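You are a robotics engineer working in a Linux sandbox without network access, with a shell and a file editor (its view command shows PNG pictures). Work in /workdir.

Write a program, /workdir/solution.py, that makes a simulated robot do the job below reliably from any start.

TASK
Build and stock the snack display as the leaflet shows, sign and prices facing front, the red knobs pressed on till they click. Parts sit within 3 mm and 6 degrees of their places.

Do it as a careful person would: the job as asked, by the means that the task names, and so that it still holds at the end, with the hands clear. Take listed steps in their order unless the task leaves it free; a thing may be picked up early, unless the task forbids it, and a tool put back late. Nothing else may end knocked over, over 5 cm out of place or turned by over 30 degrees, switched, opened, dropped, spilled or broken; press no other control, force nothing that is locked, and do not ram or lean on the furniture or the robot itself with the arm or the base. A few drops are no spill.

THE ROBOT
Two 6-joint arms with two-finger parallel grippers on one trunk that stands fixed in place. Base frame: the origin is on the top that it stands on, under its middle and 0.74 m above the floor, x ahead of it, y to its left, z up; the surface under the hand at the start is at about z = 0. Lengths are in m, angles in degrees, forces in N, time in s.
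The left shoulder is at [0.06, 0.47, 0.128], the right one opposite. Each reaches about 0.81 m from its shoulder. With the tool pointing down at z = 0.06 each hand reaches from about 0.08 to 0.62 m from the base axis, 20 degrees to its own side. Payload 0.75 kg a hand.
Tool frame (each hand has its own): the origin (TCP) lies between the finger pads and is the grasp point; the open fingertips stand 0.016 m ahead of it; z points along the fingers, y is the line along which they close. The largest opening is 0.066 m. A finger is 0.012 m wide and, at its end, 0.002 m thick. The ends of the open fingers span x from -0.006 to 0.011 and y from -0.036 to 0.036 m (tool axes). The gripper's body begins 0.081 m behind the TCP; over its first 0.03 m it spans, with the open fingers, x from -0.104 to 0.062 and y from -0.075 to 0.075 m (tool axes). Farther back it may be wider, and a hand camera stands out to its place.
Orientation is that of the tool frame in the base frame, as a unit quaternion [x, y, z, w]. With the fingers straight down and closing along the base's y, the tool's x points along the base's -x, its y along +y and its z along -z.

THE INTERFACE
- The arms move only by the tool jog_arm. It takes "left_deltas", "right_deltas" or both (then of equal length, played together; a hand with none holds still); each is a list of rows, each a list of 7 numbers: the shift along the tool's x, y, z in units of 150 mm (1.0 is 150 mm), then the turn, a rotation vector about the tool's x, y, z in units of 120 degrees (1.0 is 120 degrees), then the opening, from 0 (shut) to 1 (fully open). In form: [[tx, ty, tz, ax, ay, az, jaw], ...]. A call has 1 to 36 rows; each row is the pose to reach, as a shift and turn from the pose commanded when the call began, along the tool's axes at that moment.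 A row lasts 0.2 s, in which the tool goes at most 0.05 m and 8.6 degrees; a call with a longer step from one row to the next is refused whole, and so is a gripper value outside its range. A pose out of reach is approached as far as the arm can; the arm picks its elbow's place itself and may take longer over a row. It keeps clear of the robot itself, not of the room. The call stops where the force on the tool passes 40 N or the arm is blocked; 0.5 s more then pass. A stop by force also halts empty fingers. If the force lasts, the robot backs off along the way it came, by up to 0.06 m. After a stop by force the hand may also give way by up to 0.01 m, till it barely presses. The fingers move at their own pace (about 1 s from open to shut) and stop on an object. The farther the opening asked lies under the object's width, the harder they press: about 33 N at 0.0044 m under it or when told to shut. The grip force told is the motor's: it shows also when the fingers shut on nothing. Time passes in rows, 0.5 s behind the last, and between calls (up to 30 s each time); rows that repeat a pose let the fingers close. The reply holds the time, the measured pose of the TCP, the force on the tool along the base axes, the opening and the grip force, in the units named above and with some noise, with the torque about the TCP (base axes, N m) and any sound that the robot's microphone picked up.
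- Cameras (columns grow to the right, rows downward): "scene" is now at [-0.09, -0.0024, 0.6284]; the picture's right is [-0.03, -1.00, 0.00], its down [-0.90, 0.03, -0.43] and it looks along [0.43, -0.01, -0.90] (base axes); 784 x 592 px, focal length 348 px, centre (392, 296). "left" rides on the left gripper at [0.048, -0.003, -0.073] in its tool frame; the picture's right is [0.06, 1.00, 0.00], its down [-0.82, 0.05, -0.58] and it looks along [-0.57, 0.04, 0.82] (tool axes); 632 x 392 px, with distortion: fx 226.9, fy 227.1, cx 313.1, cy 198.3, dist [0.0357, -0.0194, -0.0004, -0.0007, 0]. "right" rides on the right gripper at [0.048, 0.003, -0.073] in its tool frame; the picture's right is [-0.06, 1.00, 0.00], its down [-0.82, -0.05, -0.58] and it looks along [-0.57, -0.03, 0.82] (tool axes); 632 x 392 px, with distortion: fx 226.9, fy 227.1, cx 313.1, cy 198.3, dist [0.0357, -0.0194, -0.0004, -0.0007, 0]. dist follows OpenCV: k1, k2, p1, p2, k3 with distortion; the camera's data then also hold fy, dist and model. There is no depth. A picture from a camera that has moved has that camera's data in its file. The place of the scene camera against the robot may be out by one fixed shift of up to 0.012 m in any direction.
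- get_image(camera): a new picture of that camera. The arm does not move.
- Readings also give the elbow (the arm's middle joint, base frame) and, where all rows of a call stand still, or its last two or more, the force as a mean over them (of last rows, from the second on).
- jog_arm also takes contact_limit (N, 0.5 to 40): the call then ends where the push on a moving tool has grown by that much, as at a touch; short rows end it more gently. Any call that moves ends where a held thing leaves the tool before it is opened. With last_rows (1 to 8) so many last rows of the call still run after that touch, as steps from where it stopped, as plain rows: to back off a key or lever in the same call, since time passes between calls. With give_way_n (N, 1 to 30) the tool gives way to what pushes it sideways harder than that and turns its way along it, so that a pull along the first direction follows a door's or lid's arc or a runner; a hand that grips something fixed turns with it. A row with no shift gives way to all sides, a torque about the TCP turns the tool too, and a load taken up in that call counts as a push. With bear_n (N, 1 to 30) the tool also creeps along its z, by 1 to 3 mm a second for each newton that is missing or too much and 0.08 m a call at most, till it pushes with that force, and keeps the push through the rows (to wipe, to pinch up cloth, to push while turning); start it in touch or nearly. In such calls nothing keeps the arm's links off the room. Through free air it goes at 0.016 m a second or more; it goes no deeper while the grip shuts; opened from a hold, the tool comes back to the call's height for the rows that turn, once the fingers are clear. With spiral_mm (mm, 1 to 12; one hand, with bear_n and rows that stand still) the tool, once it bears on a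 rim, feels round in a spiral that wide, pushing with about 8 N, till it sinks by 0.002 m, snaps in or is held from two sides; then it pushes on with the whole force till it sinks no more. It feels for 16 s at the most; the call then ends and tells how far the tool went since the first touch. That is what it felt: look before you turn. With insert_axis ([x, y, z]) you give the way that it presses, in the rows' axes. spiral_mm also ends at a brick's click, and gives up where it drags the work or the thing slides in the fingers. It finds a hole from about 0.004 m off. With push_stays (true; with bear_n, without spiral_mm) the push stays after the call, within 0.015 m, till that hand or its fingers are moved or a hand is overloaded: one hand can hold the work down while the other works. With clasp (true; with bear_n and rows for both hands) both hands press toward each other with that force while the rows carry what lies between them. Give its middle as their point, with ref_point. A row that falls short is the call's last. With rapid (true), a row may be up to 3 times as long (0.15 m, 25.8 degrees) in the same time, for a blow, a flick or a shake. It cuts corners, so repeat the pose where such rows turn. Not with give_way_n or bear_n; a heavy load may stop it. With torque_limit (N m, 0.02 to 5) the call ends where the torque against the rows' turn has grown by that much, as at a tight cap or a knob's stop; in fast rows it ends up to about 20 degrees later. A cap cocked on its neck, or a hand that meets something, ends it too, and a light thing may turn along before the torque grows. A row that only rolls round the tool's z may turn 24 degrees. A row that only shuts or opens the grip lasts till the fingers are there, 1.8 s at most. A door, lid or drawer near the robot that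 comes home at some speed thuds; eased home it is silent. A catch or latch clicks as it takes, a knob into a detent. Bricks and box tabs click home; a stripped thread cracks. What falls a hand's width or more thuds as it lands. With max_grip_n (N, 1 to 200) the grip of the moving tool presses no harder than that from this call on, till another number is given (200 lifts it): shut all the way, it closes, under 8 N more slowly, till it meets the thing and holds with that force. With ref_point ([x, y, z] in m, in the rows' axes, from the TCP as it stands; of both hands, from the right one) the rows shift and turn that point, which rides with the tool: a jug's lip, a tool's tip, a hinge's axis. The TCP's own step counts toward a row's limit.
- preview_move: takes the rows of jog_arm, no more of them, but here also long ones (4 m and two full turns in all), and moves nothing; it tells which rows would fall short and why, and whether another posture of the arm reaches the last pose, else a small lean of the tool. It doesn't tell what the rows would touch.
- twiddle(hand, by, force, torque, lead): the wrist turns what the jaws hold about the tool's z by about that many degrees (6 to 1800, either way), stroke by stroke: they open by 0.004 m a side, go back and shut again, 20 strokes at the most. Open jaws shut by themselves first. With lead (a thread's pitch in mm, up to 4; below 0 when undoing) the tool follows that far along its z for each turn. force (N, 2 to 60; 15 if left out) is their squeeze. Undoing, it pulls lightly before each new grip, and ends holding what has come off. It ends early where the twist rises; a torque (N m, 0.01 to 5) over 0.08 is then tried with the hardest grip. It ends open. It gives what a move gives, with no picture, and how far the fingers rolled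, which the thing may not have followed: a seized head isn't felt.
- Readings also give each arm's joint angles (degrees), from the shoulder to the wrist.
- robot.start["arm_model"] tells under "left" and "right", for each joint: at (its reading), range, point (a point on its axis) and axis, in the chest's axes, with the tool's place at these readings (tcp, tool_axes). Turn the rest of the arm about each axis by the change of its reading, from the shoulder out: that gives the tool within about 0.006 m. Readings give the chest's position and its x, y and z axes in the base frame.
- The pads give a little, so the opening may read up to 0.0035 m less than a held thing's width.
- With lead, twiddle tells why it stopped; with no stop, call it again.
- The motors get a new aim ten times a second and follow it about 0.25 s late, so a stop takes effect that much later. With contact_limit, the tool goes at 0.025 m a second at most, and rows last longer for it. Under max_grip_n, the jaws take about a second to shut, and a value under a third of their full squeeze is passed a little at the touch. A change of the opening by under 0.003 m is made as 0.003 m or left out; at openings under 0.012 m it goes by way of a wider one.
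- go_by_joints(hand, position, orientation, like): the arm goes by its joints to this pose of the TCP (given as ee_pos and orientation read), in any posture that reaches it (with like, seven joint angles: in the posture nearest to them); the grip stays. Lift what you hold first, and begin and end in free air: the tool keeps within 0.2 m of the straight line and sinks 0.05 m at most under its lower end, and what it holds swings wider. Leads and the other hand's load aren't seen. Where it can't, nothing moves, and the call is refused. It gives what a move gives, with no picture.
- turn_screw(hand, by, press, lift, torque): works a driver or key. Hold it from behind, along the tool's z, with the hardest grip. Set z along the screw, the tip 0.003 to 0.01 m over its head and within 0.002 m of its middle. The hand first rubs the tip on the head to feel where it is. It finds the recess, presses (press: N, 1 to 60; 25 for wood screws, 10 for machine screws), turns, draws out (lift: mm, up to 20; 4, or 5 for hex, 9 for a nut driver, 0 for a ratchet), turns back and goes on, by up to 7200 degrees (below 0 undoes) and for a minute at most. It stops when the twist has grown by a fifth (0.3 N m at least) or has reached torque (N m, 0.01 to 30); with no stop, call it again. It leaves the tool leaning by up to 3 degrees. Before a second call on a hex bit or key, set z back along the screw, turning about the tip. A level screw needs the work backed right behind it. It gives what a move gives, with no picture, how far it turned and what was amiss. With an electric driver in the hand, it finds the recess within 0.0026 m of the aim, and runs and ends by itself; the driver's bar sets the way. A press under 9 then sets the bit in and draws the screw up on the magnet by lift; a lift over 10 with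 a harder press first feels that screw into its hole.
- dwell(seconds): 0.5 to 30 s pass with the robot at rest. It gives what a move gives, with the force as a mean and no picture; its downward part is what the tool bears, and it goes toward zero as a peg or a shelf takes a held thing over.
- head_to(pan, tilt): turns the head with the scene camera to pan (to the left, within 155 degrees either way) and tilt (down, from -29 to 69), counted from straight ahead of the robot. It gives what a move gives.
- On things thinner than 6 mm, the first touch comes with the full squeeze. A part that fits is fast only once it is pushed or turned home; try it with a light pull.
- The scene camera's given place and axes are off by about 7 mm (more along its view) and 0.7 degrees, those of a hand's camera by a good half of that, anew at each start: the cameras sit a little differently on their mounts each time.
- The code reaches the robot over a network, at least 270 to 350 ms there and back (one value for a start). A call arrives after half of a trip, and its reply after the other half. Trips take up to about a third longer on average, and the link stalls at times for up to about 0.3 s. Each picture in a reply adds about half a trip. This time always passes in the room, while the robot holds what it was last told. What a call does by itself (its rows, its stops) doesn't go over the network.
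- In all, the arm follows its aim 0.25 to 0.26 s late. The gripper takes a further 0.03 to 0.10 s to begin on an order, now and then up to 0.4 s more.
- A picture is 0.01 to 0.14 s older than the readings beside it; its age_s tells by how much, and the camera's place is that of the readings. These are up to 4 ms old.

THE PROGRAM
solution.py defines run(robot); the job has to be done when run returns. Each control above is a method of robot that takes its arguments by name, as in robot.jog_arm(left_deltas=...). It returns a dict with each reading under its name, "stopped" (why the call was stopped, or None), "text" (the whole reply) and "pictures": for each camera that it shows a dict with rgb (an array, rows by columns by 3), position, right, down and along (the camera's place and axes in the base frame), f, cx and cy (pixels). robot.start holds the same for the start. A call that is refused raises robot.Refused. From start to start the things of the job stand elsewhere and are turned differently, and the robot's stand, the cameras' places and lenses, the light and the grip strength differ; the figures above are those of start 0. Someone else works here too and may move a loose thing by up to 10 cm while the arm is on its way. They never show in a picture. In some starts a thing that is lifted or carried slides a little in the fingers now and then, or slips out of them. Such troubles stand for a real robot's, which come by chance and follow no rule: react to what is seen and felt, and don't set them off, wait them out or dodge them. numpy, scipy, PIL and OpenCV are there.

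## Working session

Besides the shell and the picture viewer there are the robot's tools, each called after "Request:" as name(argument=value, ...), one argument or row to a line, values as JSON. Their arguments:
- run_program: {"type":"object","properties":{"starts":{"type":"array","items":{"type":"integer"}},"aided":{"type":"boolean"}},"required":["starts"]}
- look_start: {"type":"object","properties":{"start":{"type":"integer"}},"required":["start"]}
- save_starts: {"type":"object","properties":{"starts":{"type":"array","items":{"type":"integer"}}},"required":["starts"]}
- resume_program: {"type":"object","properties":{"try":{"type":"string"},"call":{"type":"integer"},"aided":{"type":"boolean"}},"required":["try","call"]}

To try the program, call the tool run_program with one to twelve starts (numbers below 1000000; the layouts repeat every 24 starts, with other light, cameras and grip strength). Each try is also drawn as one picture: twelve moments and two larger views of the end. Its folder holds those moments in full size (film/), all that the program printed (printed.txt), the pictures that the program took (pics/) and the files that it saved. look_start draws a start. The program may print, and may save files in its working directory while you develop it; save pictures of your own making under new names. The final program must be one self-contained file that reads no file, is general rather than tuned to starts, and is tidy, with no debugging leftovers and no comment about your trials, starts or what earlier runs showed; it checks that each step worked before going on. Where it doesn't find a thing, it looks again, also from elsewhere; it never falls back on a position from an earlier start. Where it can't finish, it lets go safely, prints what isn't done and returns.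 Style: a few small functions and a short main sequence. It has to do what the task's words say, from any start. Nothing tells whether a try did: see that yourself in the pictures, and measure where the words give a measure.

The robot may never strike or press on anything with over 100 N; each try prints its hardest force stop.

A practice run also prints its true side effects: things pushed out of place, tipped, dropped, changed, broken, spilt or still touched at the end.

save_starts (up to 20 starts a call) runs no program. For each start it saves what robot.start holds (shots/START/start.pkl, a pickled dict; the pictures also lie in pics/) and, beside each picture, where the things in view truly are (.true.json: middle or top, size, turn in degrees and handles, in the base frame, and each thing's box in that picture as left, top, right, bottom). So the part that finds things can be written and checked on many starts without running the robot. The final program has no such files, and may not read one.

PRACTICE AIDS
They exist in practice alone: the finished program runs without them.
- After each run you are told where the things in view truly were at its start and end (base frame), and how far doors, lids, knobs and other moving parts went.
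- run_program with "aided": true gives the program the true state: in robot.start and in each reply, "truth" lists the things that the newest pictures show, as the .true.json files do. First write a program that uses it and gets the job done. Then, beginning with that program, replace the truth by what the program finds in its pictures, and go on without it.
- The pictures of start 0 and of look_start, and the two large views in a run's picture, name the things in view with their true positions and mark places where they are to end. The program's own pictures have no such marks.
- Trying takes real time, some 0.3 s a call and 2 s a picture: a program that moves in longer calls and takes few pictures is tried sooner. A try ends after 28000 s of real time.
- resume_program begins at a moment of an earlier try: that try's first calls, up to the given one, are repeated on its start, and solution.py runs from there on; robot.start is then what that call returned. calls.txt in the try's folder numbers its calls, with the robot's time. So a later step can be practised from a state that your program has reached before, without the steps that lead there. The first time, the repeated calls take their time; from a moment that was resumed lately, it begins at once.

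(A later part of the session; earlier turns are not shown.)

```bash
cd /workdir && sed -n 332,372p runs/027_start53/log.txt | cut -c1-260; cat exp/sheet.py; python exp/sheet.py 027_start53 330 333 339 351
```

```text
 320  678.5 ===== upper green bag
 320  678.5 glance
 321  678.5    look
 321  678.5    sits [-0.2 -2.1 -0.3  0.9 -0.   0.4] True
 323  690.4 pick green bag [ 231. -304.   40.] right w52@0,61 lean-20 cost2.7
 324  692.0    grip 66.0 -> 66.0 0.1 tool moved [0.7 0.5 0.8]
 327  698.7    vote green tag 1.18
 327  698.7    look green_bag:ok(e0.89 p0.95 s2 n155 d1.4/0.3)
 328  702.3    approached [-0.9  0.9  1.4 -0.1 -0.1  0.1] in 1
 329  705.1    grip 0.0 -> 47.1 5.1 tool moved [-0.   0.1  0.1]
 331  707.1    vote green tag 1.32
 331  707.1    look green_bag:ok(e0.83 p0.98 s12 n192 d1.5/1.5)
 331  707.1    in hand [ 0.1 -2.5  0.3  1.5 -0.2  0.1]
 331  707.1 insert [-4.5  4.5  8.7  9.9  4.5  0. ]
 334  717.0    look plinth:ok(e0.95 p0.10 s1 n27 d0.4/0.2) shelf:ok(e0.74 p1.00 s1 n677 d0.4/0.3) green_bag:ok(e0.71 p1.00 s0 n193 d0.3/0.2)
 334  717.0    probed [-7.0, 4.5, 18.7, 11.1, 3.9, 0.2] F [0.8, 4.3, 1.2] came over
 335  720.4    probed [-2.3, 3.8, 9.2, 9.3, 4.0, -0.2] F [-2.1, -5.8, -2.2] lined up False
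 337  722.0    look plinth:unseen shelf:ok(e0.77 p1.00 s1 n716 d0.5/0.0) green_bag:okWW(e0.80 p1.00 s0 n189 d3.0/1.7)
 337  722.0    probed [-6.1, 6.1, 7.8, 11.6, 4.4, -0.2] F [-0.9, -6.1, -1.9] lined up False
 339  725.1    look plinth:ok(e0.96 p0.24 s4 n30 d1.0/0.2) header:NO(e0.14 p0.00 s0 n86 d0.3/0.0) shelf:ok(e0.75 p1.00 s0 n713 d0.1/0.0) green_bag:ok(e0.80 p1.00 s0 n189 d0.0/0.1)
 339  725.1    probed [-4.2, 4.7, 10.9, 9.8, 4.8, 0.2] F [-2.2, -7.0, -1.3] lined up True
 345  732.4    look plinth:ok(e0.95 p0.96 s2 n43 d0.6/0.1) shelf:ok(e0.72 p1.00 s0 n741 d0.4/0.1) green_bag:ok(e0.81 p1.00 s3 n157 d1.1/1.2)
 345  732.4    roll [-3.7,4.0,7.9] [-0.8,-0.1,2.4] [1.3,-1.5,-0.3] [1.2,-1.2,-3.8] [-0.2,-0.7,-4.5]
 345  732.4    probed [-0.3, -1.0, -4.3, -1.1, -0.0, -0.0] F [-3.8, -9.0, 1.1] rolled True
 347  735.8    look plinth:ok(e0.96 p0.94 s0 n38 d0.4/0.1) shelf:NOW(e0.39 p0.99 s10 n754 d5.6/1.3) green_bag:okW(e0.82 p0.96 s15 n210 d17.1/18.6)
 349  740.3    look plinth:unseen shelf:NOW(e0.41 p1.00 s10 n573 d8.7/0.7) green_bag:okW(e0.76 p0.88 s31 n174 d23.2/29.0)
 349  740.3    probed [1.4, -12.0, -1.9, -28.1, 1.0, -0.1] F [2.6, 8.9, 3.7] sunk False
 351  746.8    look plinth:unseen header:NO(e0.11 p0.27 s4 n120 d2.1/0.1) shelf:unseen green_bag:okWW(e0.48 p0.63 s7 n113 d23.5/16.7) knob:NO(e0.00 p0.00 s0 n59 d0.0/0.0)
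 351  746.8    probed [52.1, 67.2, -11.7, -6.7, 2.2, -10.2] F [-2.9, -5.3, 0.1] lined up False
 352  749.2    reply {'right hand out of reach, approached as far as the arm can': "row 1 (row 1: the arm would meet the robot's body; short by 0.014 m and 1.0 degrees)"}
 352  749.2 TROUBLE in must_follow : the right arm was right hand out of reach, approached as far as the arm can
 352  749.2 recover
 353  751.6 glance
 354  751.6    look header:NO(e0.23 p0.22 s1 n73 d0.5/0.2) knob:NO(e0.10 p0.11 s0 n26 d0.1/0.0) mast:NO(e0.39 p0.72 s0 n28 d0.1/0.0)
 355  760.5 glance
 356  760.5    look header:NO(e0.19 p0.25 s1 n133 d0.2/0.4) shelf:NO(e0.76 p1.00 s53 n249 d2.9/1.1) green_bag:NO(e0.36 p0.96 s13 n80 d3.7/1.4) knob:NO(e0.18 p0.00 s0 n27 d0.0/0.0) knob:NO(e0.10 p0.00 s0 n27 d0.0/0.0) mast:NO(e0.04 p0.00 s0 n28 d0.0/0.0) mast:N
 356  760.5 set down
 358  767.2    look green_bag:okW(e0.84 p0.92 s4 n107 d6.9/5.1)
 359  770.4    approached [-0.1 -0.1 -0.5 -0.3  0.1  0.4] in 1
 361  773.5    grip 66.0 -> 66.0 0.1 tool moved [-0.6 -0.3 -2.4]
 363  775.7    look green_bag:ok(e0.91 p0.87 s2 n122 d1.9/0.3)
"""python exp/sheet.py DIR n1 n2 ... -> v/a.jpg (overlays side by side)"""
import sys,cv2,numpy as np,glob
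d=sys.argv[1]; d=d if d.startswith('/') else '/workdir/runs/'+d
ims=[]
for n in sys.argv[2:]:
    im=cv2.imread(f'{d}/o{int(n):04d}.jpg'); k=len(sys.argv)-2
    w=1264 if k==1 else 800 if k<=4 else 632
    im=cv2.resize(im,(w,int(w*392/632) if k>1 else int(w*im.shape[0]/im.shape[1])),interpolation=cv2.INTER_AREA); cv2.putText(im,n,(5,20),0,.7,(255,255,255),2); ims.append(im)
c=1 if len(ims)==1 else 2 if len(ims)<=4 else 3
while len(ims)%c: ims.append(ims[0]*0)
cv2.imwrite('/workdir/v/a.jpg',np.vstack([np.hstack(ims[i:i+c]) for i in range(0,len(ims),c)]))[ WARN:0@0.017] global loadsave.cpp:275 findDecoder imread_('/workdir/runs/027_start53/o0330.jpg'): can't open/read file: check file path/integrity
Traceback (most recent call last):
  File "/workdir/exp/sheet.py", line 8, in <module>
    im=cv2.resize(im,(w,int(w*392/632) if k>1 else int(w*im.shape[0]/im.shape[1])),interpolation=cv2.INTER_AREA); cv2.putText(im,n,(5,20),0,.7,(255,255,255),2); ims.append(im)
cv2.error: OpenCV(4.12.0) /io/opencv/modules/imgproc/src/resize.cpp:4208: error: (-215:Assertion failed) !ssize.empty() in function 'resize'
```

```bash
cd /workdir && python exp/sheet.py 027_start53 334 339 345 347 349 351; python - <<'P'
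import ast
for l in open('/workdir/runs/027_start53/replies.txt'):
    n=int(l.split()[0][1:])
    if 332<=n<=353:
        d=ast.literal_eval(l[l.index('} {')+2:]); print(n,l[l.index('{'):l.index('} {')+1],d['right_ee_pos'],d['right_joint angles'],d['right_contact_force'],d['right_width'])
P
```

```text
332 {'right_deltas': 25} [0.2761, -0.0528, 0.2493] [72.7, 10.6, 0.0, 76.9, -24.9, 78.0, 58.1] [-1.6, -4.0, -2.0] 0.0471
333 {'right_deltas': 6} [0.2979, 0.0619, 0.1681] [74.4, 35.0, 0.0, 55.0, -26.8, 73.8, 67.3] [0.8, 4.3, 1.2] 0.0471
335 {'right_deltas': 4} [0.3001, 0.0583, 0.159] [73.5, 35.0, 0.0, 56.2, -24.9, 73.3, 66.9] [-2.1, -5.8, -2.2] 0.0471
336 {'right_deltas': 4} [0.299, 0.0606, 0.1592] [73.9, 34.8, 0.0, 56.8, -25.5, 72.3, 67.5] [-0.9, -6.1, -1.9] 0.0471
338 {'right_deltas': 4} [0.3003, 0.0581, 0.1617] [73.0, 34.7, 0.0, 55.9, -23.1, 73.3, 65.5] [-2.2, -7.0, -1.3] 0.0471
340 {'right_deltas': 2} [0.3014, 0.0593, 0.1602] [72.6, 36.3, 0.0, 52.8, -21.7, 75.8, 64.5] [-2.4, -7.5, -2.1] 0.0471
341 {'right_deltas': 2} [0.3002, 0.0576, 0.1549] [72.1, 37.6, 0.0, 50.7, -19.8, 78.4, 62.7] [-3.0, -6.9, -1.6] 0.0471
342 {'right_deltas': 2} [0.3014, 0.0567, 0.1523] [71.5, 39.4, 0.0, 47.5, -18.1, 81.4, 61.0] [-3.9, -7.6, -2.7] 0.0471
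343 {'right_deltas': 2} [0.3033, 0.0581, 0.1488] [71.0, 41.6, 0.0, 43.7, -16.8, 84.1, 59.6] [-3.1, -7.9, -1.4] 0.0471
344 {'right_deltas': 2} [0.3055, 0.0608, 0.148] [70.4, 45.3, 0.0, 36.9, -15.5, 88.9, 58.2] [-3.8, -9.0, 1.1] 0.0471
346 {'right_deltas': 2, 'contact_limit': 25} [0.3092, 0.0611, 0.1391] [70.5, 44.1, 0.0, 41.1, -16.8, 85.0, 59.1] [4.6, 10.7, 5.5] 0.0471
348 {'right_deltas': 6, 'contact_limit': 25} [0.3116, 0.0603, 0.1346] [75.6, 36.7, 0.0, 61.2, -36.9, 68.6, 74.6] [2.6, 8.9, 3.7] 0.0474
350 {'right_deltas': 14} [0.3717, 0.0204, 0.1512] [76.2, 36.4, 0.0, 80.4, -84.8, 68.8, 117.4] [-2.9, -5.3, 0.1] 0.0474
352 {'right_deltas': 17} [0.3678, 0.023, 0.1511] [76.6, 36.5, 0.0, 80.2, -84.6, 68.8, 117.3] [-1.1, -2.8, 0.3] 0.0474
353 {'right_deltas': 8} [0.3676, 0.0234, 0.1509] [76.6, 36.5, 0.0, 80.2, -84.6, 68.7, 117.4] [-0.5, -1.6, 0.9] 0.0474
```

View /workdir/v/a.jpg

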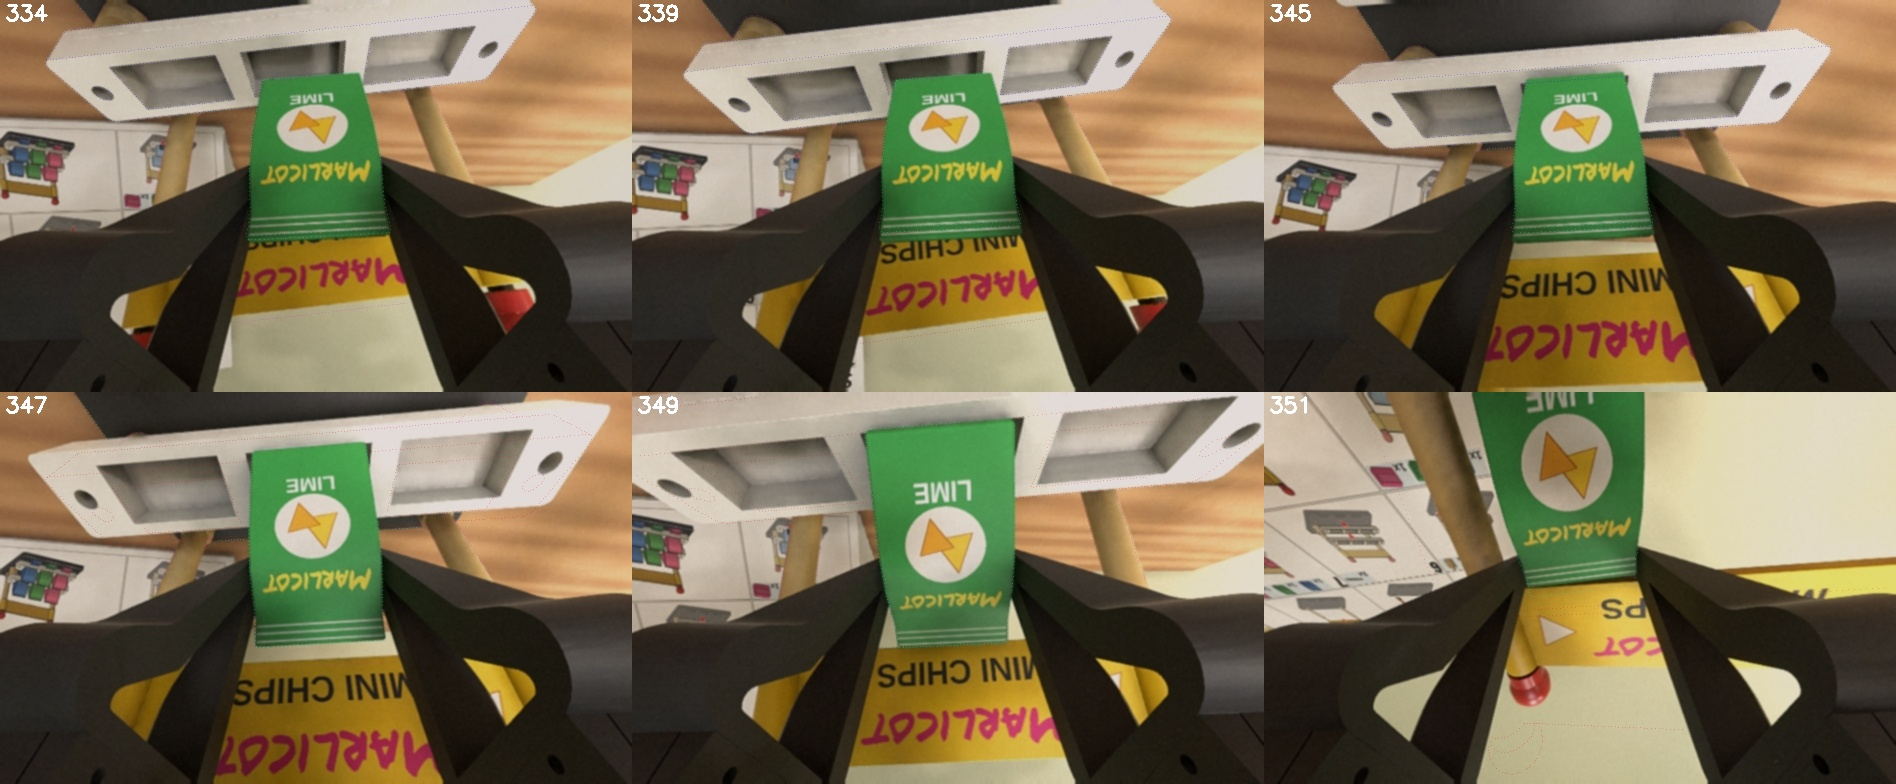

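```bash
cd /workdir && awk '$1>=693 && $1<=775' runs/027_start50/log.txt | grep -v "glance\|recover" | cut -c1-200 | head -64
```

```text
 693 1446.6    look plinth:ok(e0.96 p0.36 s0 n17 d0.1/0.0) shelf:ok(e0.80 p0.08 s1 n523 d0.5/0.0) pink_bag:okW(e0.86 p0.71 s2 n142 d5.8/6.3)
 693 1446.6    probed [-0.8, -2.1, -9.2, -5.3, -0.1, 0.1] F [2.4, 4.5, 2.6] sunk False
 695 1451.3    look plinth:ok(e0.88 p0.11 s0 n21 d0.1/0.0) shelf:ok(e0.83 p0.03 s1 n526 d0.5/0.1) pink_bag:ok(e0.68 p0.48 s1 n184 d0.4/0.4)
 695 1451.3    probed [3.9, -4.3, 10.1, -9.2, -4.6, -0.1] F [1.0, 2.9, 1.6] lined up True
 701 1460.5    look plinth:unseen shelf:ok(e0.79 p0.00 s1 n525 d0.4/0.1) pink_bag:ok(e0.83 p0.41 s0 n142 d0.6/0.4)
 701 1460.5    roll [2.8,-2.7,4.5] [1.4,-1.3,2.3] [-1.6,0.5,-2.0] [-0.2,1.1,-4.2] [0.4,0.0,-8.7]
 701 1460.5    probed [1.2, -0.3, -9.1, -0.2, -0.1, -0.0] F [1.3, 1.2, 4.0] rolled True
 703 1463.8    look plinth:unseen shelf:ok(e0.77 p0.00 s1 n525 d0.4/0.1) pink_bag:okW(e0.75 p0.42 s2 n106 d4.7/4.3) green_bag:NO(e0.36 p0.26 s0 n49 d0.0/0.0)
 705 1467.2    look plinth:unseen shelf:ok(e0.79 p0.00 s1 n512 d0.3/0.1) pink_bag:okW(e0.75 p0.55 s4 n103 d6.3/6.2)
 705 1467.2    probed [3.0, -0.9, -8.9, -5.6, 0.1, -0.5] F [0.9, 1.1, 5.9] sunk False
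 706 1472.0    probed [5.1, -4.5, 17.5, -9.8, -4.8, -0.0] F [1.2, 0.6, 2.0] lined up False
 708 1473.8    look plinth:unseen shelf:ok(e0.83 p0.00 s1 n412 d0.3/0.3) pink_bag:okW(e0.70 p0.54 s5 n145 d5.8/4.9)
 708 1473.8    probed [5.6, -4.0, 14.2, -14.6, -4.7, -0.2] F [-0.4, 1.5, 2.3] lined up False
 710 1477.3    look plinth:ok(e0.96 p0.00 s1 n18 d0.2/0.1) shelf:ok(e0.85 p0.00 s0 n541 d0.4/0.1) pink_bag:ok(e0.71 p0.56 s0 n145 d0.1/0.3)
 710 1477.3    probed [6.9, -4.9, 8.3, -9.8, -4.6, 0.2] F [-0.1, 0.7, 0.6] lined up False
 712 1481.3    look plinth:ok(e0.95 p0.00 s0 n21 d0.1/0.0) shelf:ok(e0.79 p0.00 s2 n518 d0.7/0.1) pink_bag:ok(e0.71 p0.48 s0 n145 d0.2/0.2)
 712 1481.3    probed [2.4, -3.2, 6.1, -9.7, -4.0, -0.1] F [-0.7, 0.2, 1.5] lined up False
 718 1490.2    look plinth:ok(e0.94 p0.00 s1 n18 d0.3/0.1) shelf:ok(e0.77 p0.00 s1 n458 d0.6/0.1) pink_bag:ok(e0.80 p0.38 s11 n107 d3.0/2.5)
 718 1490.2    roll [3.4,-3.6,5.9] [1.0,-1.4,1.5] [-0.7,0.7,-1.5] [-0.5,2.4,-1.9] [-0.3,4.2,-2.1]
 718 1490.2    probed [0.4, 1.4, -3.6, -1.6, -0.0, -0.3] F [-0.9, 2.6, 6.6] rolled False
 720 1494.4    look plinth:unseen shelf:ok(e0.85 p0.00 s3 n410 d0.6/0.5) pink_bag:okW(e0.73 p0.43 s1 n144 d1.8/3.1) knob:NO(e0.40 p0.39 s1 n49 d0.3/0.1)
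 720 1494.4    probed [5.5, -4.3, 8.7, -12.6, -4.6, -0.6] F [0.1, 1.5, 2.0] lined up True
 726 1503.6    look plinth:unseen shelf:ok(e0.77 p0.00 s2 n435 d1.1/0.3) pink_bag:ok(e0.77 p0.33 s14 n106 d2.8/1.8)
 726 1503.6    roll [4.5,-2.7,5.1] [0.5,-1.1,2.4] [-2.2,1.2,-0.3] [-1.9,2.1,-2.1] [-2.4,3.9,-2.4]
 726 1503.6    probed [-0.7, 1.6, -4.9, -0.7, 0.1, -0.5] F [0.4, 2.3, 6.7] rolled True
 728 1506.7    look plinth:ok(e0.90 p0.00 s1 n30 d0.3/0.1) shelf:ok(e0.70 p0.00 s1 n458 d0.3/0.3) pink_bag:okW(e0.74 p0.29 s2 n95 d4.0/6.0)
 730 1510.5    look plinth:ok(e0.76 p0.00 s3 n98 d0.7/0.3) shelf:ok(e0.62 p0.00 s5 n448 d0.7/0.5) pink_bag:ok(e0.63 p0.08 s3 n87 d1.2/0.4)
 730 1510.5    probed [0.8, 2.8, -11.8, 0.3, 0.1, -0.4] F [0.7, 3.1, 4.6] sunk True
 730 1510.5 leave; in hand [  0.1 -19.4  39.4 -51.5   0.1  -0. ]
 731 1514.8    grip 62.0 -> 62.0 0.0 tool moved [-1.  -1.2 -0.4]
 733 1517.0    look plinth:ok(e0.75 p0.00 s3 n166 d0.7/0.2) shelf:NO(e0.58 p0.00 s4 n547 d0.7/0.4) pink_bag:NO(e0.40 p0.01 s3 n97 d2.2/3.8)
 735 1524.8    look plinth:ok(e0.63 p0.00 s1 n118 d0.5/0.2) pink_bag:NO(e0.33 p0.57 s15 n90 d8.2/10.8)
 738 1533.9    look plinth:ok(e0.93 p0.00 s0 n265 d0.5/0.1) pink_bag:okW(e0.51 p0.41 s27 n98 d13.6/16.0)
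 738 1533.9    sits [-6.8  5.9 -9.6 12.4  9.1 -1.3] False
 738 1533.9 TROUBLE in leave : the pink bag does not sit in its place
 739 1533.9    look pink_bag:NO(e0.42 p0.50 s0 n46 d0.6/0.2)
 739 1533.9    detect pink bag 0 [199. -93.  59.] up [-0.2  0.2  1. ]
 741 1540.1    look
 741 1540.1 ===== lower pink bag
 742 1540.1    look pink_bag:NO(e0.40 p0.51 s0 n47 d0.4/0.1)
 742 1540.1    detect pink bag 0 [199. -93.  58.] up [-0.2  0.2  1. ]
 742 1540.1    sits [ 0.6 -0.3 -2.5  0.1  0.1  0.2] True
 742 1540.1 pick pink bag [199. -93.  58.] right w3@-2,87 lean-10 cost6.6
 743 1545.9    grip 17.3 -> 17.2 0.1 tool moved [-0.   0.1  0.1]
 746 1552.9    look pink_bag:NO(e0.27 p0.57 s20 n145 d4.2/0.8)
 746 1552.9 TROUBLE in pick : the pink bag is not where it was
 747 1552.9    look
 750 1563.5    look pink_bag:NO(e0.42 p0.52 s0 n47 d0.2/0.1)
 750 1563.5    detect pink bag 0 [199. -93.  58.] up [-0.2  0.2  1. ]
 750 1563.5 search pink bag
 752 1570.8    look pink_bag:NO(e0.23 p0.41 s1 n91 d1.2/0.5)
 752 1570.8    detect pink bag 0 [199. -93.  58.] up [-0.2  0.2  1. ]
 754 1576.0    look pink_bag:NO(e0.30 p0.53 s4 n87 d1.6/0.5)
 754 1576.0    detect pink bag 0 [199. -93.  58.] up [-0.2  0.2  1. ]
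 756 1581.6    look pink_bag:NO(e0.14 p0.37 s9 n73 d3.6/0.3)
 756 1581.6    detect pink bag 0 [199. -93.  58.] up [-0.2  0.2  1. ]
 758 1587.3    look pink_bag:unseen
 758 1587.3    detect pink bag 0 [199. -93.  58.] up [-0.2  0.2  1. ]
 761 1597.1    look pink_bag:unseen
 761 1597.1    detect pink bag 0 [199. -93.  58.] up [-0.2  0.2  1. ]
 763 1601.0    look pink_bag:unseen
 763 1601.0    detect pink bag 0 [199. -93.  58.] up [-0.2  0.2  1. ]
 766 1608.6    look pink_bag:unseen
 766 1608.6    detect pink bag 0 [199. -93.  58.] up [-0.2  0.2  1. ]
```

```bash
cd /workdir && python exp/sheet.py 027_start50 621 628 676 730 735 738
```

```text
(no output)
```

View /workdir/v/a.jpg

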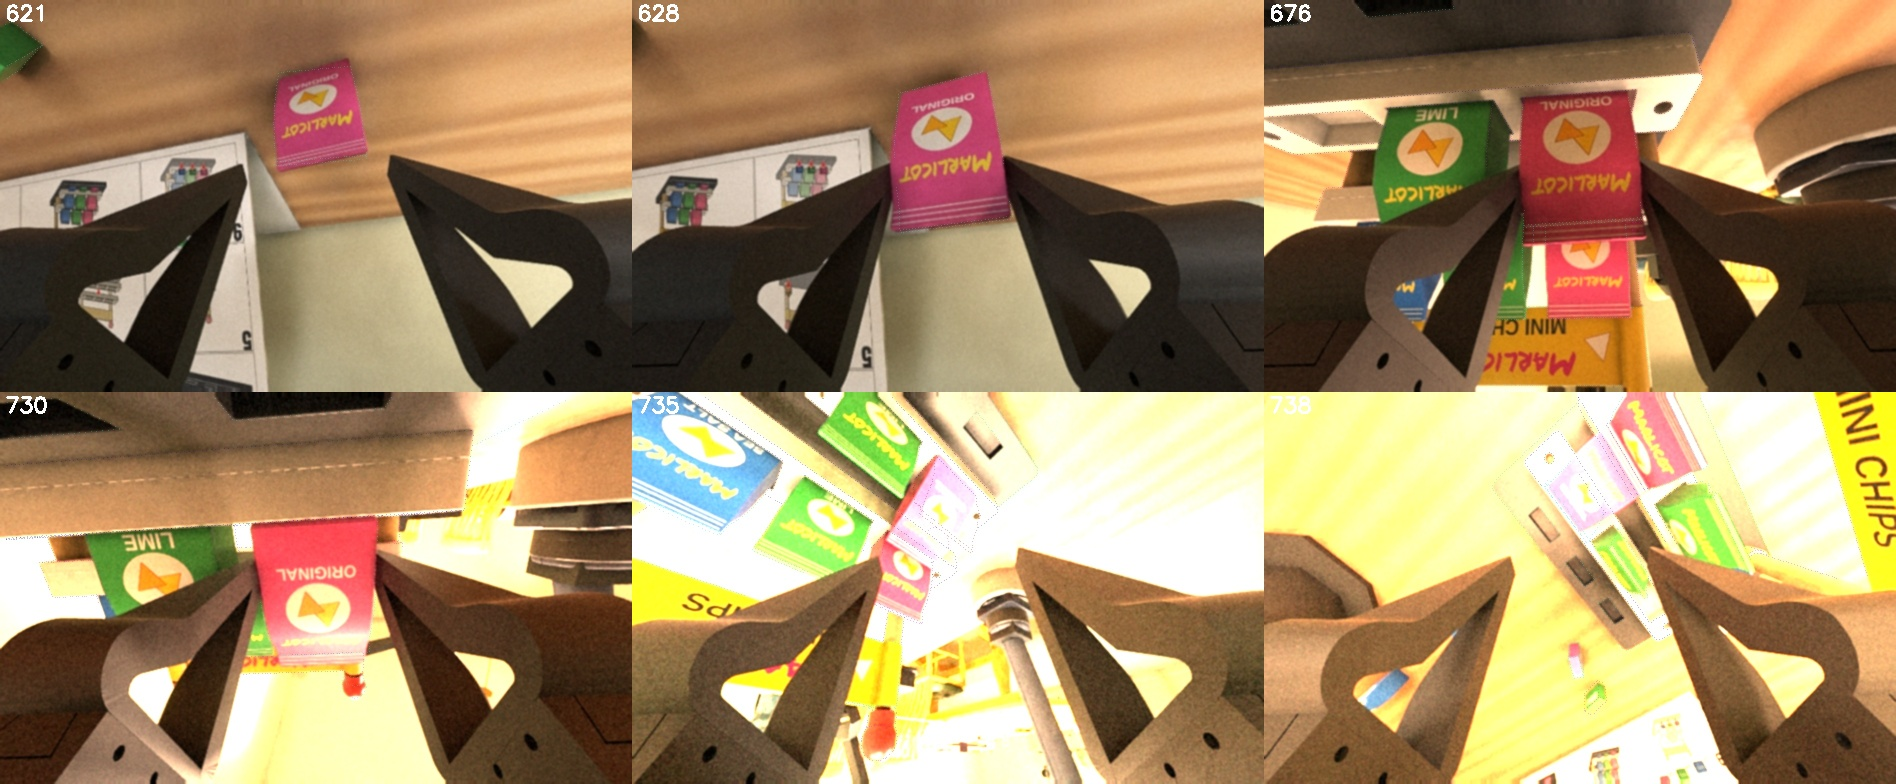

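```bash
cd /workdir && ls runs/027_start50/pics | tail -3; ls runs/027_start50/pics | wc -l; python - <<'P'
import glob,cv2,numpy as np,os,re
fs=sorted(glob.glob('/workdir/runs/027_start50/o0*.jpg'))
log={}
for l in open('/workdir/runs/027_start50/log.txt'):
    if ' look' in l: log[int(l.split()[0])]=float(l.split()[1])
for f in fs:
    n=int(f[-8:-4])
    if 660<n<800:
        im=cv2.imread(f)
        if im.shape[1]>1000: print(n,log.get(n),'mean %.0f sat %.2f'%(im.mean(),(im.max(2)>250).mean()), 'finger', im[700:760,60:160].mean().round(), end=' | ')
print()
allm=[]
for d in sorted(glob.glob('/workdir/runs/027_*')):
    s=[]
    for f in sorted(glob.glob(d+'/o0*.jpg'))[::3]:
        im=cv2.imread(f,cv2.IMREAD_REDUCED_COLOR_4)
        if im.shape[1]>250: s.append(((im.max(2)>250).mean(),im.mean()))
    s=np.array(s); print(d[-7:],len(s),'sat pct50/90/max',np.percentile(s[:,0],[50,90,100]).round(2),'mean min/50/max',np.percentile(s[:,1],[0,50,100]).round())
P
```

```text
991_scene.png
992_scene.json
992_scene.png
654
662 1390.3 mean 68 sat 0.00 finger 25.0 | 664 1393.9 mean 68 sat 0.00 finger 25.0 | 666 1398.3 mean 71 sat 0.00 finger 24.0 | 668 1402.8 mean 68 sat 0.00 finger 24.0 | 674 1411.8 mean 92 sat 0.15 finger 33.0 | 676 1415.3 mean 93 sat 0.17 finger 36.0 | 679 1422.9 mean 73 sat 0.00 finger 25.0 | 681 1427.0 mean 68 sat 0.00 finger 24.0 | 683 1430.3 mean 69 sat 0.00 finger 24.0 | 689 1439.0 mean 66 sat 0.00 finger 24.0 | 691 1442.6 mean 66 sat 0.00 finger 24.0 | 693 1446.6 mean 84 sat 0.11 finger 30.0 | 695 1451.3 mean 88 sat 0.11 finger 30.0 | 701 1460.5 mean 93 sat 0.16 finger 33.0 | 703 1463.8 mean 117 sat 0.29 finger 48.0 | 705 1467.2 mean 128 sat 0.34 finger 51.0 | 708 1473.8 mean 122 sat 0.30 finger 45.0 | 710 1477.3 mean 128 sat 0.35 finger 49.0 | 712 1481.3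 mean 124 sat 0.32 finger 46.0 | 718 1490.2 mean 127 sat 0.33 finger 44.0 | 720 1494.4 mean 128 sat 0.35 finger 45.0 | 726 1503.6 mean 124 sat 0.30 finger 40.0 | 728 1506.7 mean 125 sat 0.31 finger 41.0 | 730 1510.5 mean 126 sat 0.30 finger 44.0 | 733 1517.0 mean 142 sat 0.36 finger 106.0 | 735 1524.8 mean 181 sat 0.59 finger 50.0 | 738 1533.9 mean 179 sat 0.61 finger 83.0 | 746 1552.9 mean 186 sat 0.61 finger 129.0 | 752 1570.8 mean 100 sat 0.15 finger 108.0 | 754 1576.0 mean 83 sat 0.00 finger 57.0 | 756 1581.6 mean 91 sat 0.00 finger 84.0 | 758 1587.3 mean 88 sat 0.00 finger 48.0 | 761 1597.1 mean 90 sat 0.00 finger 32.0 | 763 1601.0 mean 93 sat 0.00 finger 29.0 | 766 1608.6 mean 99 sat 0.00 finger 78.0 | 768 1612.5 mean 106 sat 0.02 finger 89.0 | 770 1616.6 mean 99 sat 0.00 finger 28.0 | 773 1625.1 mean 108 sat 0.00 finger 33.0 | 776 1632.6 mean 109 sat 0.03 finger 74.0 | 779 1639.5 mean 95 sat 0.00 finger 35.0 | 781 1643.6 mean 118 sat 0.00 finger 34.0 | 783 1647.2 mean 124 sat 0.00 finger 37.0 | 787 1657.5 mean 99 sat 0.01 finger 82.0 | 789 1662.7 mean 97 sat 0.03 finger 77.0 | 791 1668.4 mean 98 sat 0.01 finger 63.0 | 793 1673.7 mean 97 sat 0.00 finger 82.0 | 796 1681.5 mean 83 sat 0.00 finger 27.0 | 798 1685.6 mean 96 sat 0.00 finger 20.0 | 
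start48 54 sat pct50/90/max [0.   0.54 0.66] mean min/50/max [ 84. 119. 199.]
start49 91 sat pct50/90/max [0.  0.2 0.3] mean min/50/max [ 63.  96. 143.]
start50 92 sat pct50/90/max [0.   0.05 0.61] mean min/50/max [ 66.  94. 186.]
start51 75 sat pct50/90/max [0.   0.11 0.29] mean min/50/max [ 83. 102. 146.]
start52 76 sat pct50/90/max [0.   0.13 0.3 ] mean min/50/max [ 70.  95. 131.]
start53 47 sat pct50/90/max [0.   0.01 0.22] mean min/50/max [ 71.  97. 127.]
start54 64 sat pct50/90/max [0.   0.02 0.14] mean min/50/max [ 52.  90. 122.]
start55 69 sat pct50/90/max [0.   0.06 0.27] mean min/50/max [ 73.  96. 129.]
start56 60 sat pct50/90/max [0.   0.11 0.32] mean min/50/max [ 62.  91. 139.]
start57 65 sat pct50/90/max [0.   0.03 0.16] mean min/50/max [ 65.  95. 121.]
start58 77 sat pct50/90/max [0.   0.   0.17] mean min/50/max [ 74.  96. 127.]
start59 66 sat pct50/90/max [0.   0.09 0.34] mean min/50/max [ 63.  96. 136.]
```

```bash
cd /workdir && sed -n 1,234p src/d_vision.py
```

```text
# ---------------------------------------------------------------- pictures, and the fit of an outline to them

TABLE_RGB, TABLE_HUE = np.array([178, 130, 85], np.float32), 51
# Each colour as ramps (rises from, to; falls from, to) over hue in degrees, chroma and log brightness.
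ANY = (-1e4, -1e3, 1e3, 1e4)
TINTS = {
    'pink': ((-60, -45, -10, 0), (0.25, 0.5, 1.4, 1.7), ANY),
    'red': ((-12, -4, 18, 30), (0.65, 1.0, 8, 9), ANY),
    'yellow': ((60, 68, 92, 100), (0.6, 0.9, 8, 9), ANY),
    'green': ((100, 112, 155, 170), (0.25, 0.45, 8, 9), ANY),
    'blue': ((180, 195, 245, 260), (0.1, 0.3, 8, 9), ANY),
    'white': (ANY, (-2, -1, 0.16, 0.26), (4.65, 4.95, 8, 9)),
    'black': (ANY, (-2, -1, 0.16, 0.28), (0, 1, 4.8, 5.1)),
    'dark': (ANY, ANY, (0, 1, 4.3, 4.7)),
    'tan': ((54, 60, 78, 88), (0.18, 0.3, 0.75, 1.0), (4.0, 4.4, 8, 9)),
    'table': ((28, 38, 54, 59), (0.2, 0.3, 0.65, 0.8), (3.9, 4.3, 8, 9)),
}


def ramp(values, a, b, c, d):
    return np.clip(np.minimum((values - a) / (b - a), (d - values) / (d - c)), 0, 1)


def hue_chroma_light(rgb):
    log = np.log(rgb + 8)
    a, b = log[..., 0] - log[..., 1] - 0.02, log[..., 1] - log[..., 2] - 0.05
    return (np.arctan2(b, a) / DEG + 90) % 360 - 90, np.hypot(a, b), log.max(-1)


def wooden(rgb, around, leeway):
    hue, chroma, light = hue_chroma_light(rgb)
    return (abs(hue - around) < leeway) & (abs(chroma - 0.46) < 0.22) & (light > 4.3)


def table_hue(rgb):
    """The hue of the table near each pixel, which drifts with the light."""
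    hue, around = hue_chroma_light(rgb)[0], TABLE_HUE
    for leeway in (13, 8, 7):
        wood = wooden(rgb, around, leeway).astype(np.float32)
        around = (cv2.GaussianBlur(wood * hue, (0, 0), 8) + 0.02 * TABLE_HUE) / (cv2.GaussianBlur(wood, (0, 0), 8) + 0.02)
    return around


def lookup(image, pixels):
    """Interpolates an image at a table of pixels."""
    pixels = pixels.astype(np.float32)
    return cv2.remap(image, pixels[..., 0], pixels[..., 1], cv2.INTER_LINEAR, borderMode=cv2.BORDER_REPLICATE)


def pose_of_picture(data):
    return pose(Rotation.from_matrix(np.array([data['right'], data['down'], data['along']]).T), data['position'])


class View:
    """What a camera can show."""

    def __init__(self, data, camera):
        self.camera, self.focal, self.centre = camera, data['f'], np.array([data['cx'], data['cy']])
        self.size, self.covered = np.array(data['rgb'].shape[1::-1]), np.zeros(data['rgb'].shape[:2], np.uint8)

    def project(self, points):
        return self.centre + self.focal * points[..., :2] / np.maximum(points[..., 2:], 0.01)

    def shows(self, pixels, border=5):
        inside = np.all((pixels > border) & (pixels < self.size - 1 - border), -1)
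        column, row = np.moveaxis(np.where(inside[..., None], pixels, 0).round().astype(int), -1, 0)
        return inside & (self.covered[row, column] == 0)


class Picture(View):
    """An undistorted picture, balanced so that the table has its usual colour."""

    def __init__(self, data, camera):
        super().__init__(data, camera)
        rgb, self.cache = data['rgb'], {}
        if 'dist' in data:
            lens, plain = (np.array([[self.focal, 0, data['cx']], [0, fy, data['cy']], [0, 0, 1]]) for fy in (data['fy'], self.focal))
            maps = cv2.initUndistortRectifyMap(lens, np.array(data['dist']), None, plain, rgb.shape[1::-1], cv2.CV_32FC1)
            rgb = cv2.remap(rgb, *maps, cv2.INTER_CUBIC, borderMode=cv2.BORDER_REPLICATE)
        rgb = cv2.GaussianBlur(rgb.astype(np.float32), (0, 0), 0.7)
        small = cv2.resize(rgb, None, fx=0.25, fy=0.25, interpolation=cv2.INTER_AREA)
        for leeway in (18, 9):
            wood = wooden(small * camera.gain, TABLE_HUE, leeway) & (small[..., 0] < 245)
            if wood.mean() > 0.12:
                camera.gain = TABLE_RGB / np.median(small[wood], 0)
        self.rgb = rgb * camera.gain
        hue, chroma, light = hue_chroma_light(cv2.GaussianBlur(self.rgb, (0, 0), 0.7))
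        drift = cv2.resize(table_hue(small * camera.gain), tuple(self.size)) - TABLE_HUE
        self.colours = hue - drift * (abs(hue - 60) < 30), chroma, light
        ray = unit(TABLE_RGB)
        self.vivid = 2 * self.rgb - (self.rgb @ ray)[..., None] * ray

    def tint(self, colour):
        """How much each pixel looks like the colour."""
        if colour not in self.cache:
            self.cache[colour] = np.prod([ramp(v, *r) for v, r in zip(self.colours, TINTS[colour])], 0).astype(np.float32)
        return self.cache[colour]

    def softened(self, colour, scale):
        if (colour, scale) not in self.cache:
            self.cache[colour, scale] = cv2.GaussianBlur(np.dstack([self.vivid, self.tint(colour)]), (0, 0), 0.5 * scale)
        return self.cache[colour, scale]


def contrast(a, b):
    """Colour difference, as it would be in good light."""
    return norm(a - b) * 200 / (70 + (a + b).sum(-1) / 6)


def behind(planes, eye, points, margin):
    """Which points a convex solid, grown by margin, hides from the eye."""
    slope = (points - eye) @ planes[:, :3].T + 1e-12
    share = (planes[:, 3] + margin - planes[:, :3] @ eye) / slope
    return np.where(slope < 0, share, 0).max(1).clip(0) < np.where(slope > 0, share, 1).min(1).clip(None, 1)


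class Outline:
    """The points of a shape's edges that a picture can show, with their pixels and outward normals."""

    def __init__(self, picture, shape, M, screens=(), gap=3.0):
        eye = inv(M)[:3, 3]
        facing = (shape.normals * (eye - shape.points)[:, None]).sum(-1) > 0
        rim = facing[:, 0] != facing[:, 1]
        k = np.nonzero(rim | (facing.all(1) & shape.sharp))[0]
        seen = carry(M, shape.points[k])
        along = picture.project(seen + shape.steps[k] @ M[:3, :3].T) - picture.project(seen)
        walked = np.floor(np.cumsum(np.minimum(norm(along) / gap, 1)))
        keep = (np.diff(walked, prepend=0) > 0) & (seen[:, Z] > 0.02)
        k, seen, along = k[keep], seen[keep], along[keep]
        keep = np.ones(len(k), bool)
        for planes in shape.planes:
            keep &= ~behind(planes, eye, shape.points[k], -0.2 * MM)
        self.whole = max(keep.sum(), 1)
        keep &= picture.shows(picture.project(seen))
        for planes, N, margin in screens:
            keep[keep] = ~behind(planes, N[:3, 3], carry(N, seen[keep]), margin)
        k, seen, along = k[keep], seen[keep], along[keep]
        self.points, self.pixels, self.outer = shape.points[k], picture.project(seen), rim[k] & shape.painted[k]
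        across = unit(along)[:, ::-1] * [1, -1]
        outward = picture.project(seen + MM * shape.normals[k].sum(1) @ M[:3, :3].T) - self.pixels
        self.normals = across * np.where((across * outward).sum(1) < 0, -1, 1)[:, None]
        ray = np.c_[self.normals, -(self.normals * seen[:, :2]).sum(1) / seen[:, Z]] * picture.focal / seen[:, 2:] @ M[:3, :3]
        self.slopes = np.c_[ray, np.cross(self.points, ray)]
        if not shape.turns:
            self.slopes[:, 5] = 0

    def __len__(self):
        return len(self.points)


def agreement(picture, colour, outline, poses, scale):
    """For each pose, how well the outline lies on edges that have the part's colour inside."""
    pixels = picture.project(carry(poses, outline.points))
    inner, outer = (lookup(picture.softened(colour, scale), pixels + s * (scale + 0.4) * outline.normals) for s in (-1, 1))
    edge = contrast(inner[..., :3], outer[..., :3])
    edge /= edge + 30
    marks = np.where(outline.outer, edge * (0.3 + 0.7 * inner[..., 3]) + 0.6 * (inner[..., 3] - outer[..., 3]), 0.8 * edge)
    return np.where(picture.shows(pixels, 2), marks, 0.25).mean(-1)


def search(picture, shape, colour, M, cov, screens, draws=500):
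    """Narrows a cloud of poses, drawn from the doubt about M, down on the best agreement; returns the step from M."""
    values, vectors = np.linalg.eigh(cov)
    root = vectors * np.sqrt(values.clip(0))
    mean, spread = np.zeros(6), np.eye(6) * 2.0
    for _ in range(7):
        outline = Outline(picture, shape, M @ motion(root @ mean), screens, 4.0)
        if len(outline) < 8:
            break
        scatter = np.median(norm(outline.slopes @ root @ np.linalg.cholesky(spread)))
        if scatter < 0.6:
            break
        cloud = RANDOM.multivariate_normal(mean, spread, draws, method='cholesky')
        thickness = picture.focal * 2 * np.median(shape.blocks[:, 3:5].min(1)) / norm(carry(M, outline.points)).mean()
        scale = int(2 ** np.clip(np.round(np.log2(min(scatter / 2.5, thickness / 4))), 0, 3))
        marks = agreement(picture, colour, outline, M @ motion(cloud @ root.T), scale) - 0.004 * (cloud ** 2).sum(1)
        best = cloud[np.argsort(-marks)[:draws // 25]]
        weights = np.linspace(1, 0.1, len(best)) ** 2
        mean = np.average(best, 0, weights)
        spread = 1.3 * np.cov(best.T, aweights=weights) + 0.06 * spread
    return root @ mean


def nearest_edges(picture, outline, reach):
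    """How far along its normal each outline point finds an edge, and how clear that is."""
    offsets = np.arange(-reach - 1.5, reach + 1.6, 0.5)
    lines = outline.pixels[:, None] + offsets[:, None] * outline.normals[:, None]
    beside = (outline.normals[:, ::-1] * [1, -1])[:, None]
    profile = sum(lookup(picture.vivid, lines + k * beside) for k in (-1, 0, 1)) / 3
    rise = norm(profile[:, 4:] - profile[:, :-4])
    before, here, after = rise[:, :-2], rise[:, 1:-1], rise[:, 2:]
    strength = contrast(profile[:, 5:-1], profile[:, 1:-5]) * (here >= before) * (here > after)
    at = np.arange(len(outline)), (strength / (strength + 25) * np.exp(-0.5 * (offsets[3:-3] / (0.6 * reach)) ** 2)).argmax(1)
    between = (before[at] - after[at]) / (before[at] - 2 * here[at] + after[at] - 1e-6)
    return offsets[3:-3][at[1]] + 0.25 * between.clip(-1, 1), ((strength[at] - 5) / 15).clip(0, 1)


class Fit:
    """The pose near M in which a shape's outline matches a picture, and what that tells beyond the prior."""

    NOISE, SWELL, FLOOR = 0.7, 0.3, doubt(0.12, 0.12, 0.08, 0.08)

    def __init__(self, picture, shape, colour, M, cov, screens=(), draws=500):
        self.step = search(picture, shape, colour, M, cov, screens, draws) if draws else np.zeros(6)
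        self.edges = self.shown = self.count = self.merit = 0
        for reach in (4, 3, 2, 2):
            self.outline = outline = Outline(picture, shape, M @ motion(self.step), screens)
            if len(outline) < 8:
                return
            weights = self.settle(outline, *nearest_edges(picture, outline, reach), reach, cov)
        self.pose = M @ motion(self.step)
        self.count, self.shown, self.edges = len(outline), len(outline) / outline.whole, weights.mean()
        inside = lookup(picture.tint(colour), (outline.pixels - 2 * outline.normals)[None])[0]
        self.paint = inside[outline.outer].mean() if outline.outer.any() else 0.5
        self.surprise = self.step @ np.linalg.solve(cov + np.linalg.inv(self.information + 1e-3 * np.eye(6)), self.step)
        self.merit = self.edges - 0.004 * self.surprise

    def settle(self, outline, distances, clarity, reach, cov):
        """Robust least squares on the edges; all outer edges may swell together, as blur and glare make them."""
        slopes = np.c_[outline.slopes, outline.outer]
        aims = distances + outline.slopes @ self.step
        swell = 0.0
        for _ in range(5):
            weights = clarity / (1 + ((aims - slopes @ np.r_[self.step, swell]) / (0.45 * reach)) ** 2) ** 2
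            H, b = (slopes.T * weights) @ slopes / self.NOISE ** 2, (slopes.T * weights) @ aims / self.NOISE ** 2
            H[6, 6] += self.SWELL ** -2
            information, pull = H[:6, :6] - np.outer(H[6, :6], H[6, :6]) / H[6, 6], b[:6] - H[6, :6] * b[6] / H[6, 6]
            self.step = cov @ np.linalg.solve(np.eye(6) + information @ cov, pull)
            swell = (b[6] - H[6, :6] @ self.step) / H[6, 6]
        damping = np.linalg.inv(np.eye(6) + information @ self.FLOOR)
        self.information, self.pull = damping @ information, damping @ pull
        return weights
```

```bash
cd /workdir && cat runs/027_start48/pics/$(ls runs/027_start48/pics | grep left.json | head -1) | head -c 600; echo; python - <<'P'
import glob,cv2,numpy as np,os,re,json
for d in ('027_start48',):
  T={int(l.split()[0]):float(l.split()[1]) for l in open(f'/workdir/runs/{d}/calls.txt') if l.split()[0].isdigit()}
  for cam in ('left','right'):
    print(cam)
    for f in sorted(glob.glob(f'/workdir/runs/{d}/pics/*_{cam}.png')):
        im=cv2.imread(f); print(os.path.basename(f)[:3],'%d/%d/%.0f'%(im.mean(),np.median(im.mean(2)),100*(im.max(2)>250).mean()),end=' ')
    print()
P
```

```text
{"position": [0.2423, -0.009, 0.2902], "right": [-0.0602, 0.9981, 0.011], "down": [0.8193, 0.0431, 0.5718], "along": [0.5703, 0.0434, -0.8203], "f": 226.9, "cx": 313.1, "cy": 198.3, "fy": 227.1, "dist": [0.0357, -0.0194, -0.0004, -0.0007, 0], "model": "radial", "age_s": 0.032}
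left
000 136/149/14 022 123/123/13 026 154/186/47 031 137/138/29 035 172/202/63 038 174/210/57 112 150/177/41 114 146/166/41 119 146/163/38 122 157/192/49 128 151/174/44 164 141/172/33 166 136/156/27 171 158/199/53 175 151/190/42 177 136/146/27 182 125/123/23 185 142/163/23 188 143/165/34 191 140/161/27 193 134/155/8 199 123/114/5 242 144/146/37 244 134/142/28 248 131/127/20 252 130/110/26 255 120/102/23 261 117/106/20 263 120/109/21 266 120/105/22 330 165/199/51 332 163/198/52 336 155/187/43 340 137/144/22 343 134/117/29 345 129/109/21 351 122/105/22 353 115/98/9 356 122/103/11 361 145/160/38 363 146/155/38 367 150/167/41 370 129/118/22 373 139/132/27 380 124/106/20 382 117/97/16 385 125/113/21 
right
000 134/135/17 011 118/117/16 014 124/121/24 018 120/127/16 042 125/128/18 044 116/108/16 049 123/111/16 054 125/113/17 058 143/117/40 062 145/122/43 069 139/141/37 071 138/139/36 075 139/146/37 082 123/113/18 087 126/121/17 089 121/125/15 093 113/109/10 099 131/123/25 101 131/122/24 105 124/114/17 133 147/170/46 137 145/172/38 140 144/169/17 143 147/169/22 145 159/186/42 152 138/158/26 154 138/157/26 156 127/140/11 159 124/132/11 210 128/142/28 212 130/153/31 218 128/147/33 220 120/128/18 223 119/124/19 225 126/133/27 232 130/122/35 272 139/157/43 274 140/156/42 278 131/130/31 282 105/102/15 285 91/93/3 291 103/98/5 293 94/95/4 299 101/97/3 303 106/101/8 309 104/98/5 311 110/107/13 313 95/91/1 319 108/102/11 321 96/90/1 325 94/93/0 391 107/107/6 395 104/85/12 397 132/138/25 400 127/130/23 407 116/97/21 409 116/96/20 412 134/143/27 417 108/107/7 421 119/103/21 423 144/155/39 426 144/147/41 432 128/129/28 434 130/131/30 438 124/133/1 443 128/134/19 447 118/113/15 449 144/157/39 452 128/129/20 458 113/100/13 460 118/106/15 464 119/119/10 469 125/127/21 473 107/96/11 475 129/135/25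 478 127/126/26 484 113/91/17 486 112/89/16 490 129/134/27 495 109/92/11 499 103/85/11 501 130/133/33 504 129/120/31 510 129/135/33 512 120/117/25 515 135/153/38 520 105/63/26 524 109/78/22 526 123/108/33 529 108/94/15 531 113/98/24 537 103/77/15 539 103/78/16 542 112/88/22 549 109/112/1 551 117/122/8 555 110/109/5 557 111/97/20 560 109/89/20 562 105/86/18 564 116/96/24 570 100/82/15 572 96/79/13 576 115/102/23 581 111/107/17 583 119/121/25 587 101/90/9 589 110/82/19 592 93/71/11 598 87/70/5 600 87/71/6 603 101/85/10 608 110/99/12 610 108/100/10 614 101/90/8 616 121/116/19 619 106/81/18 625 87/73/1 627 89/74/3 630 108/98/10 
```

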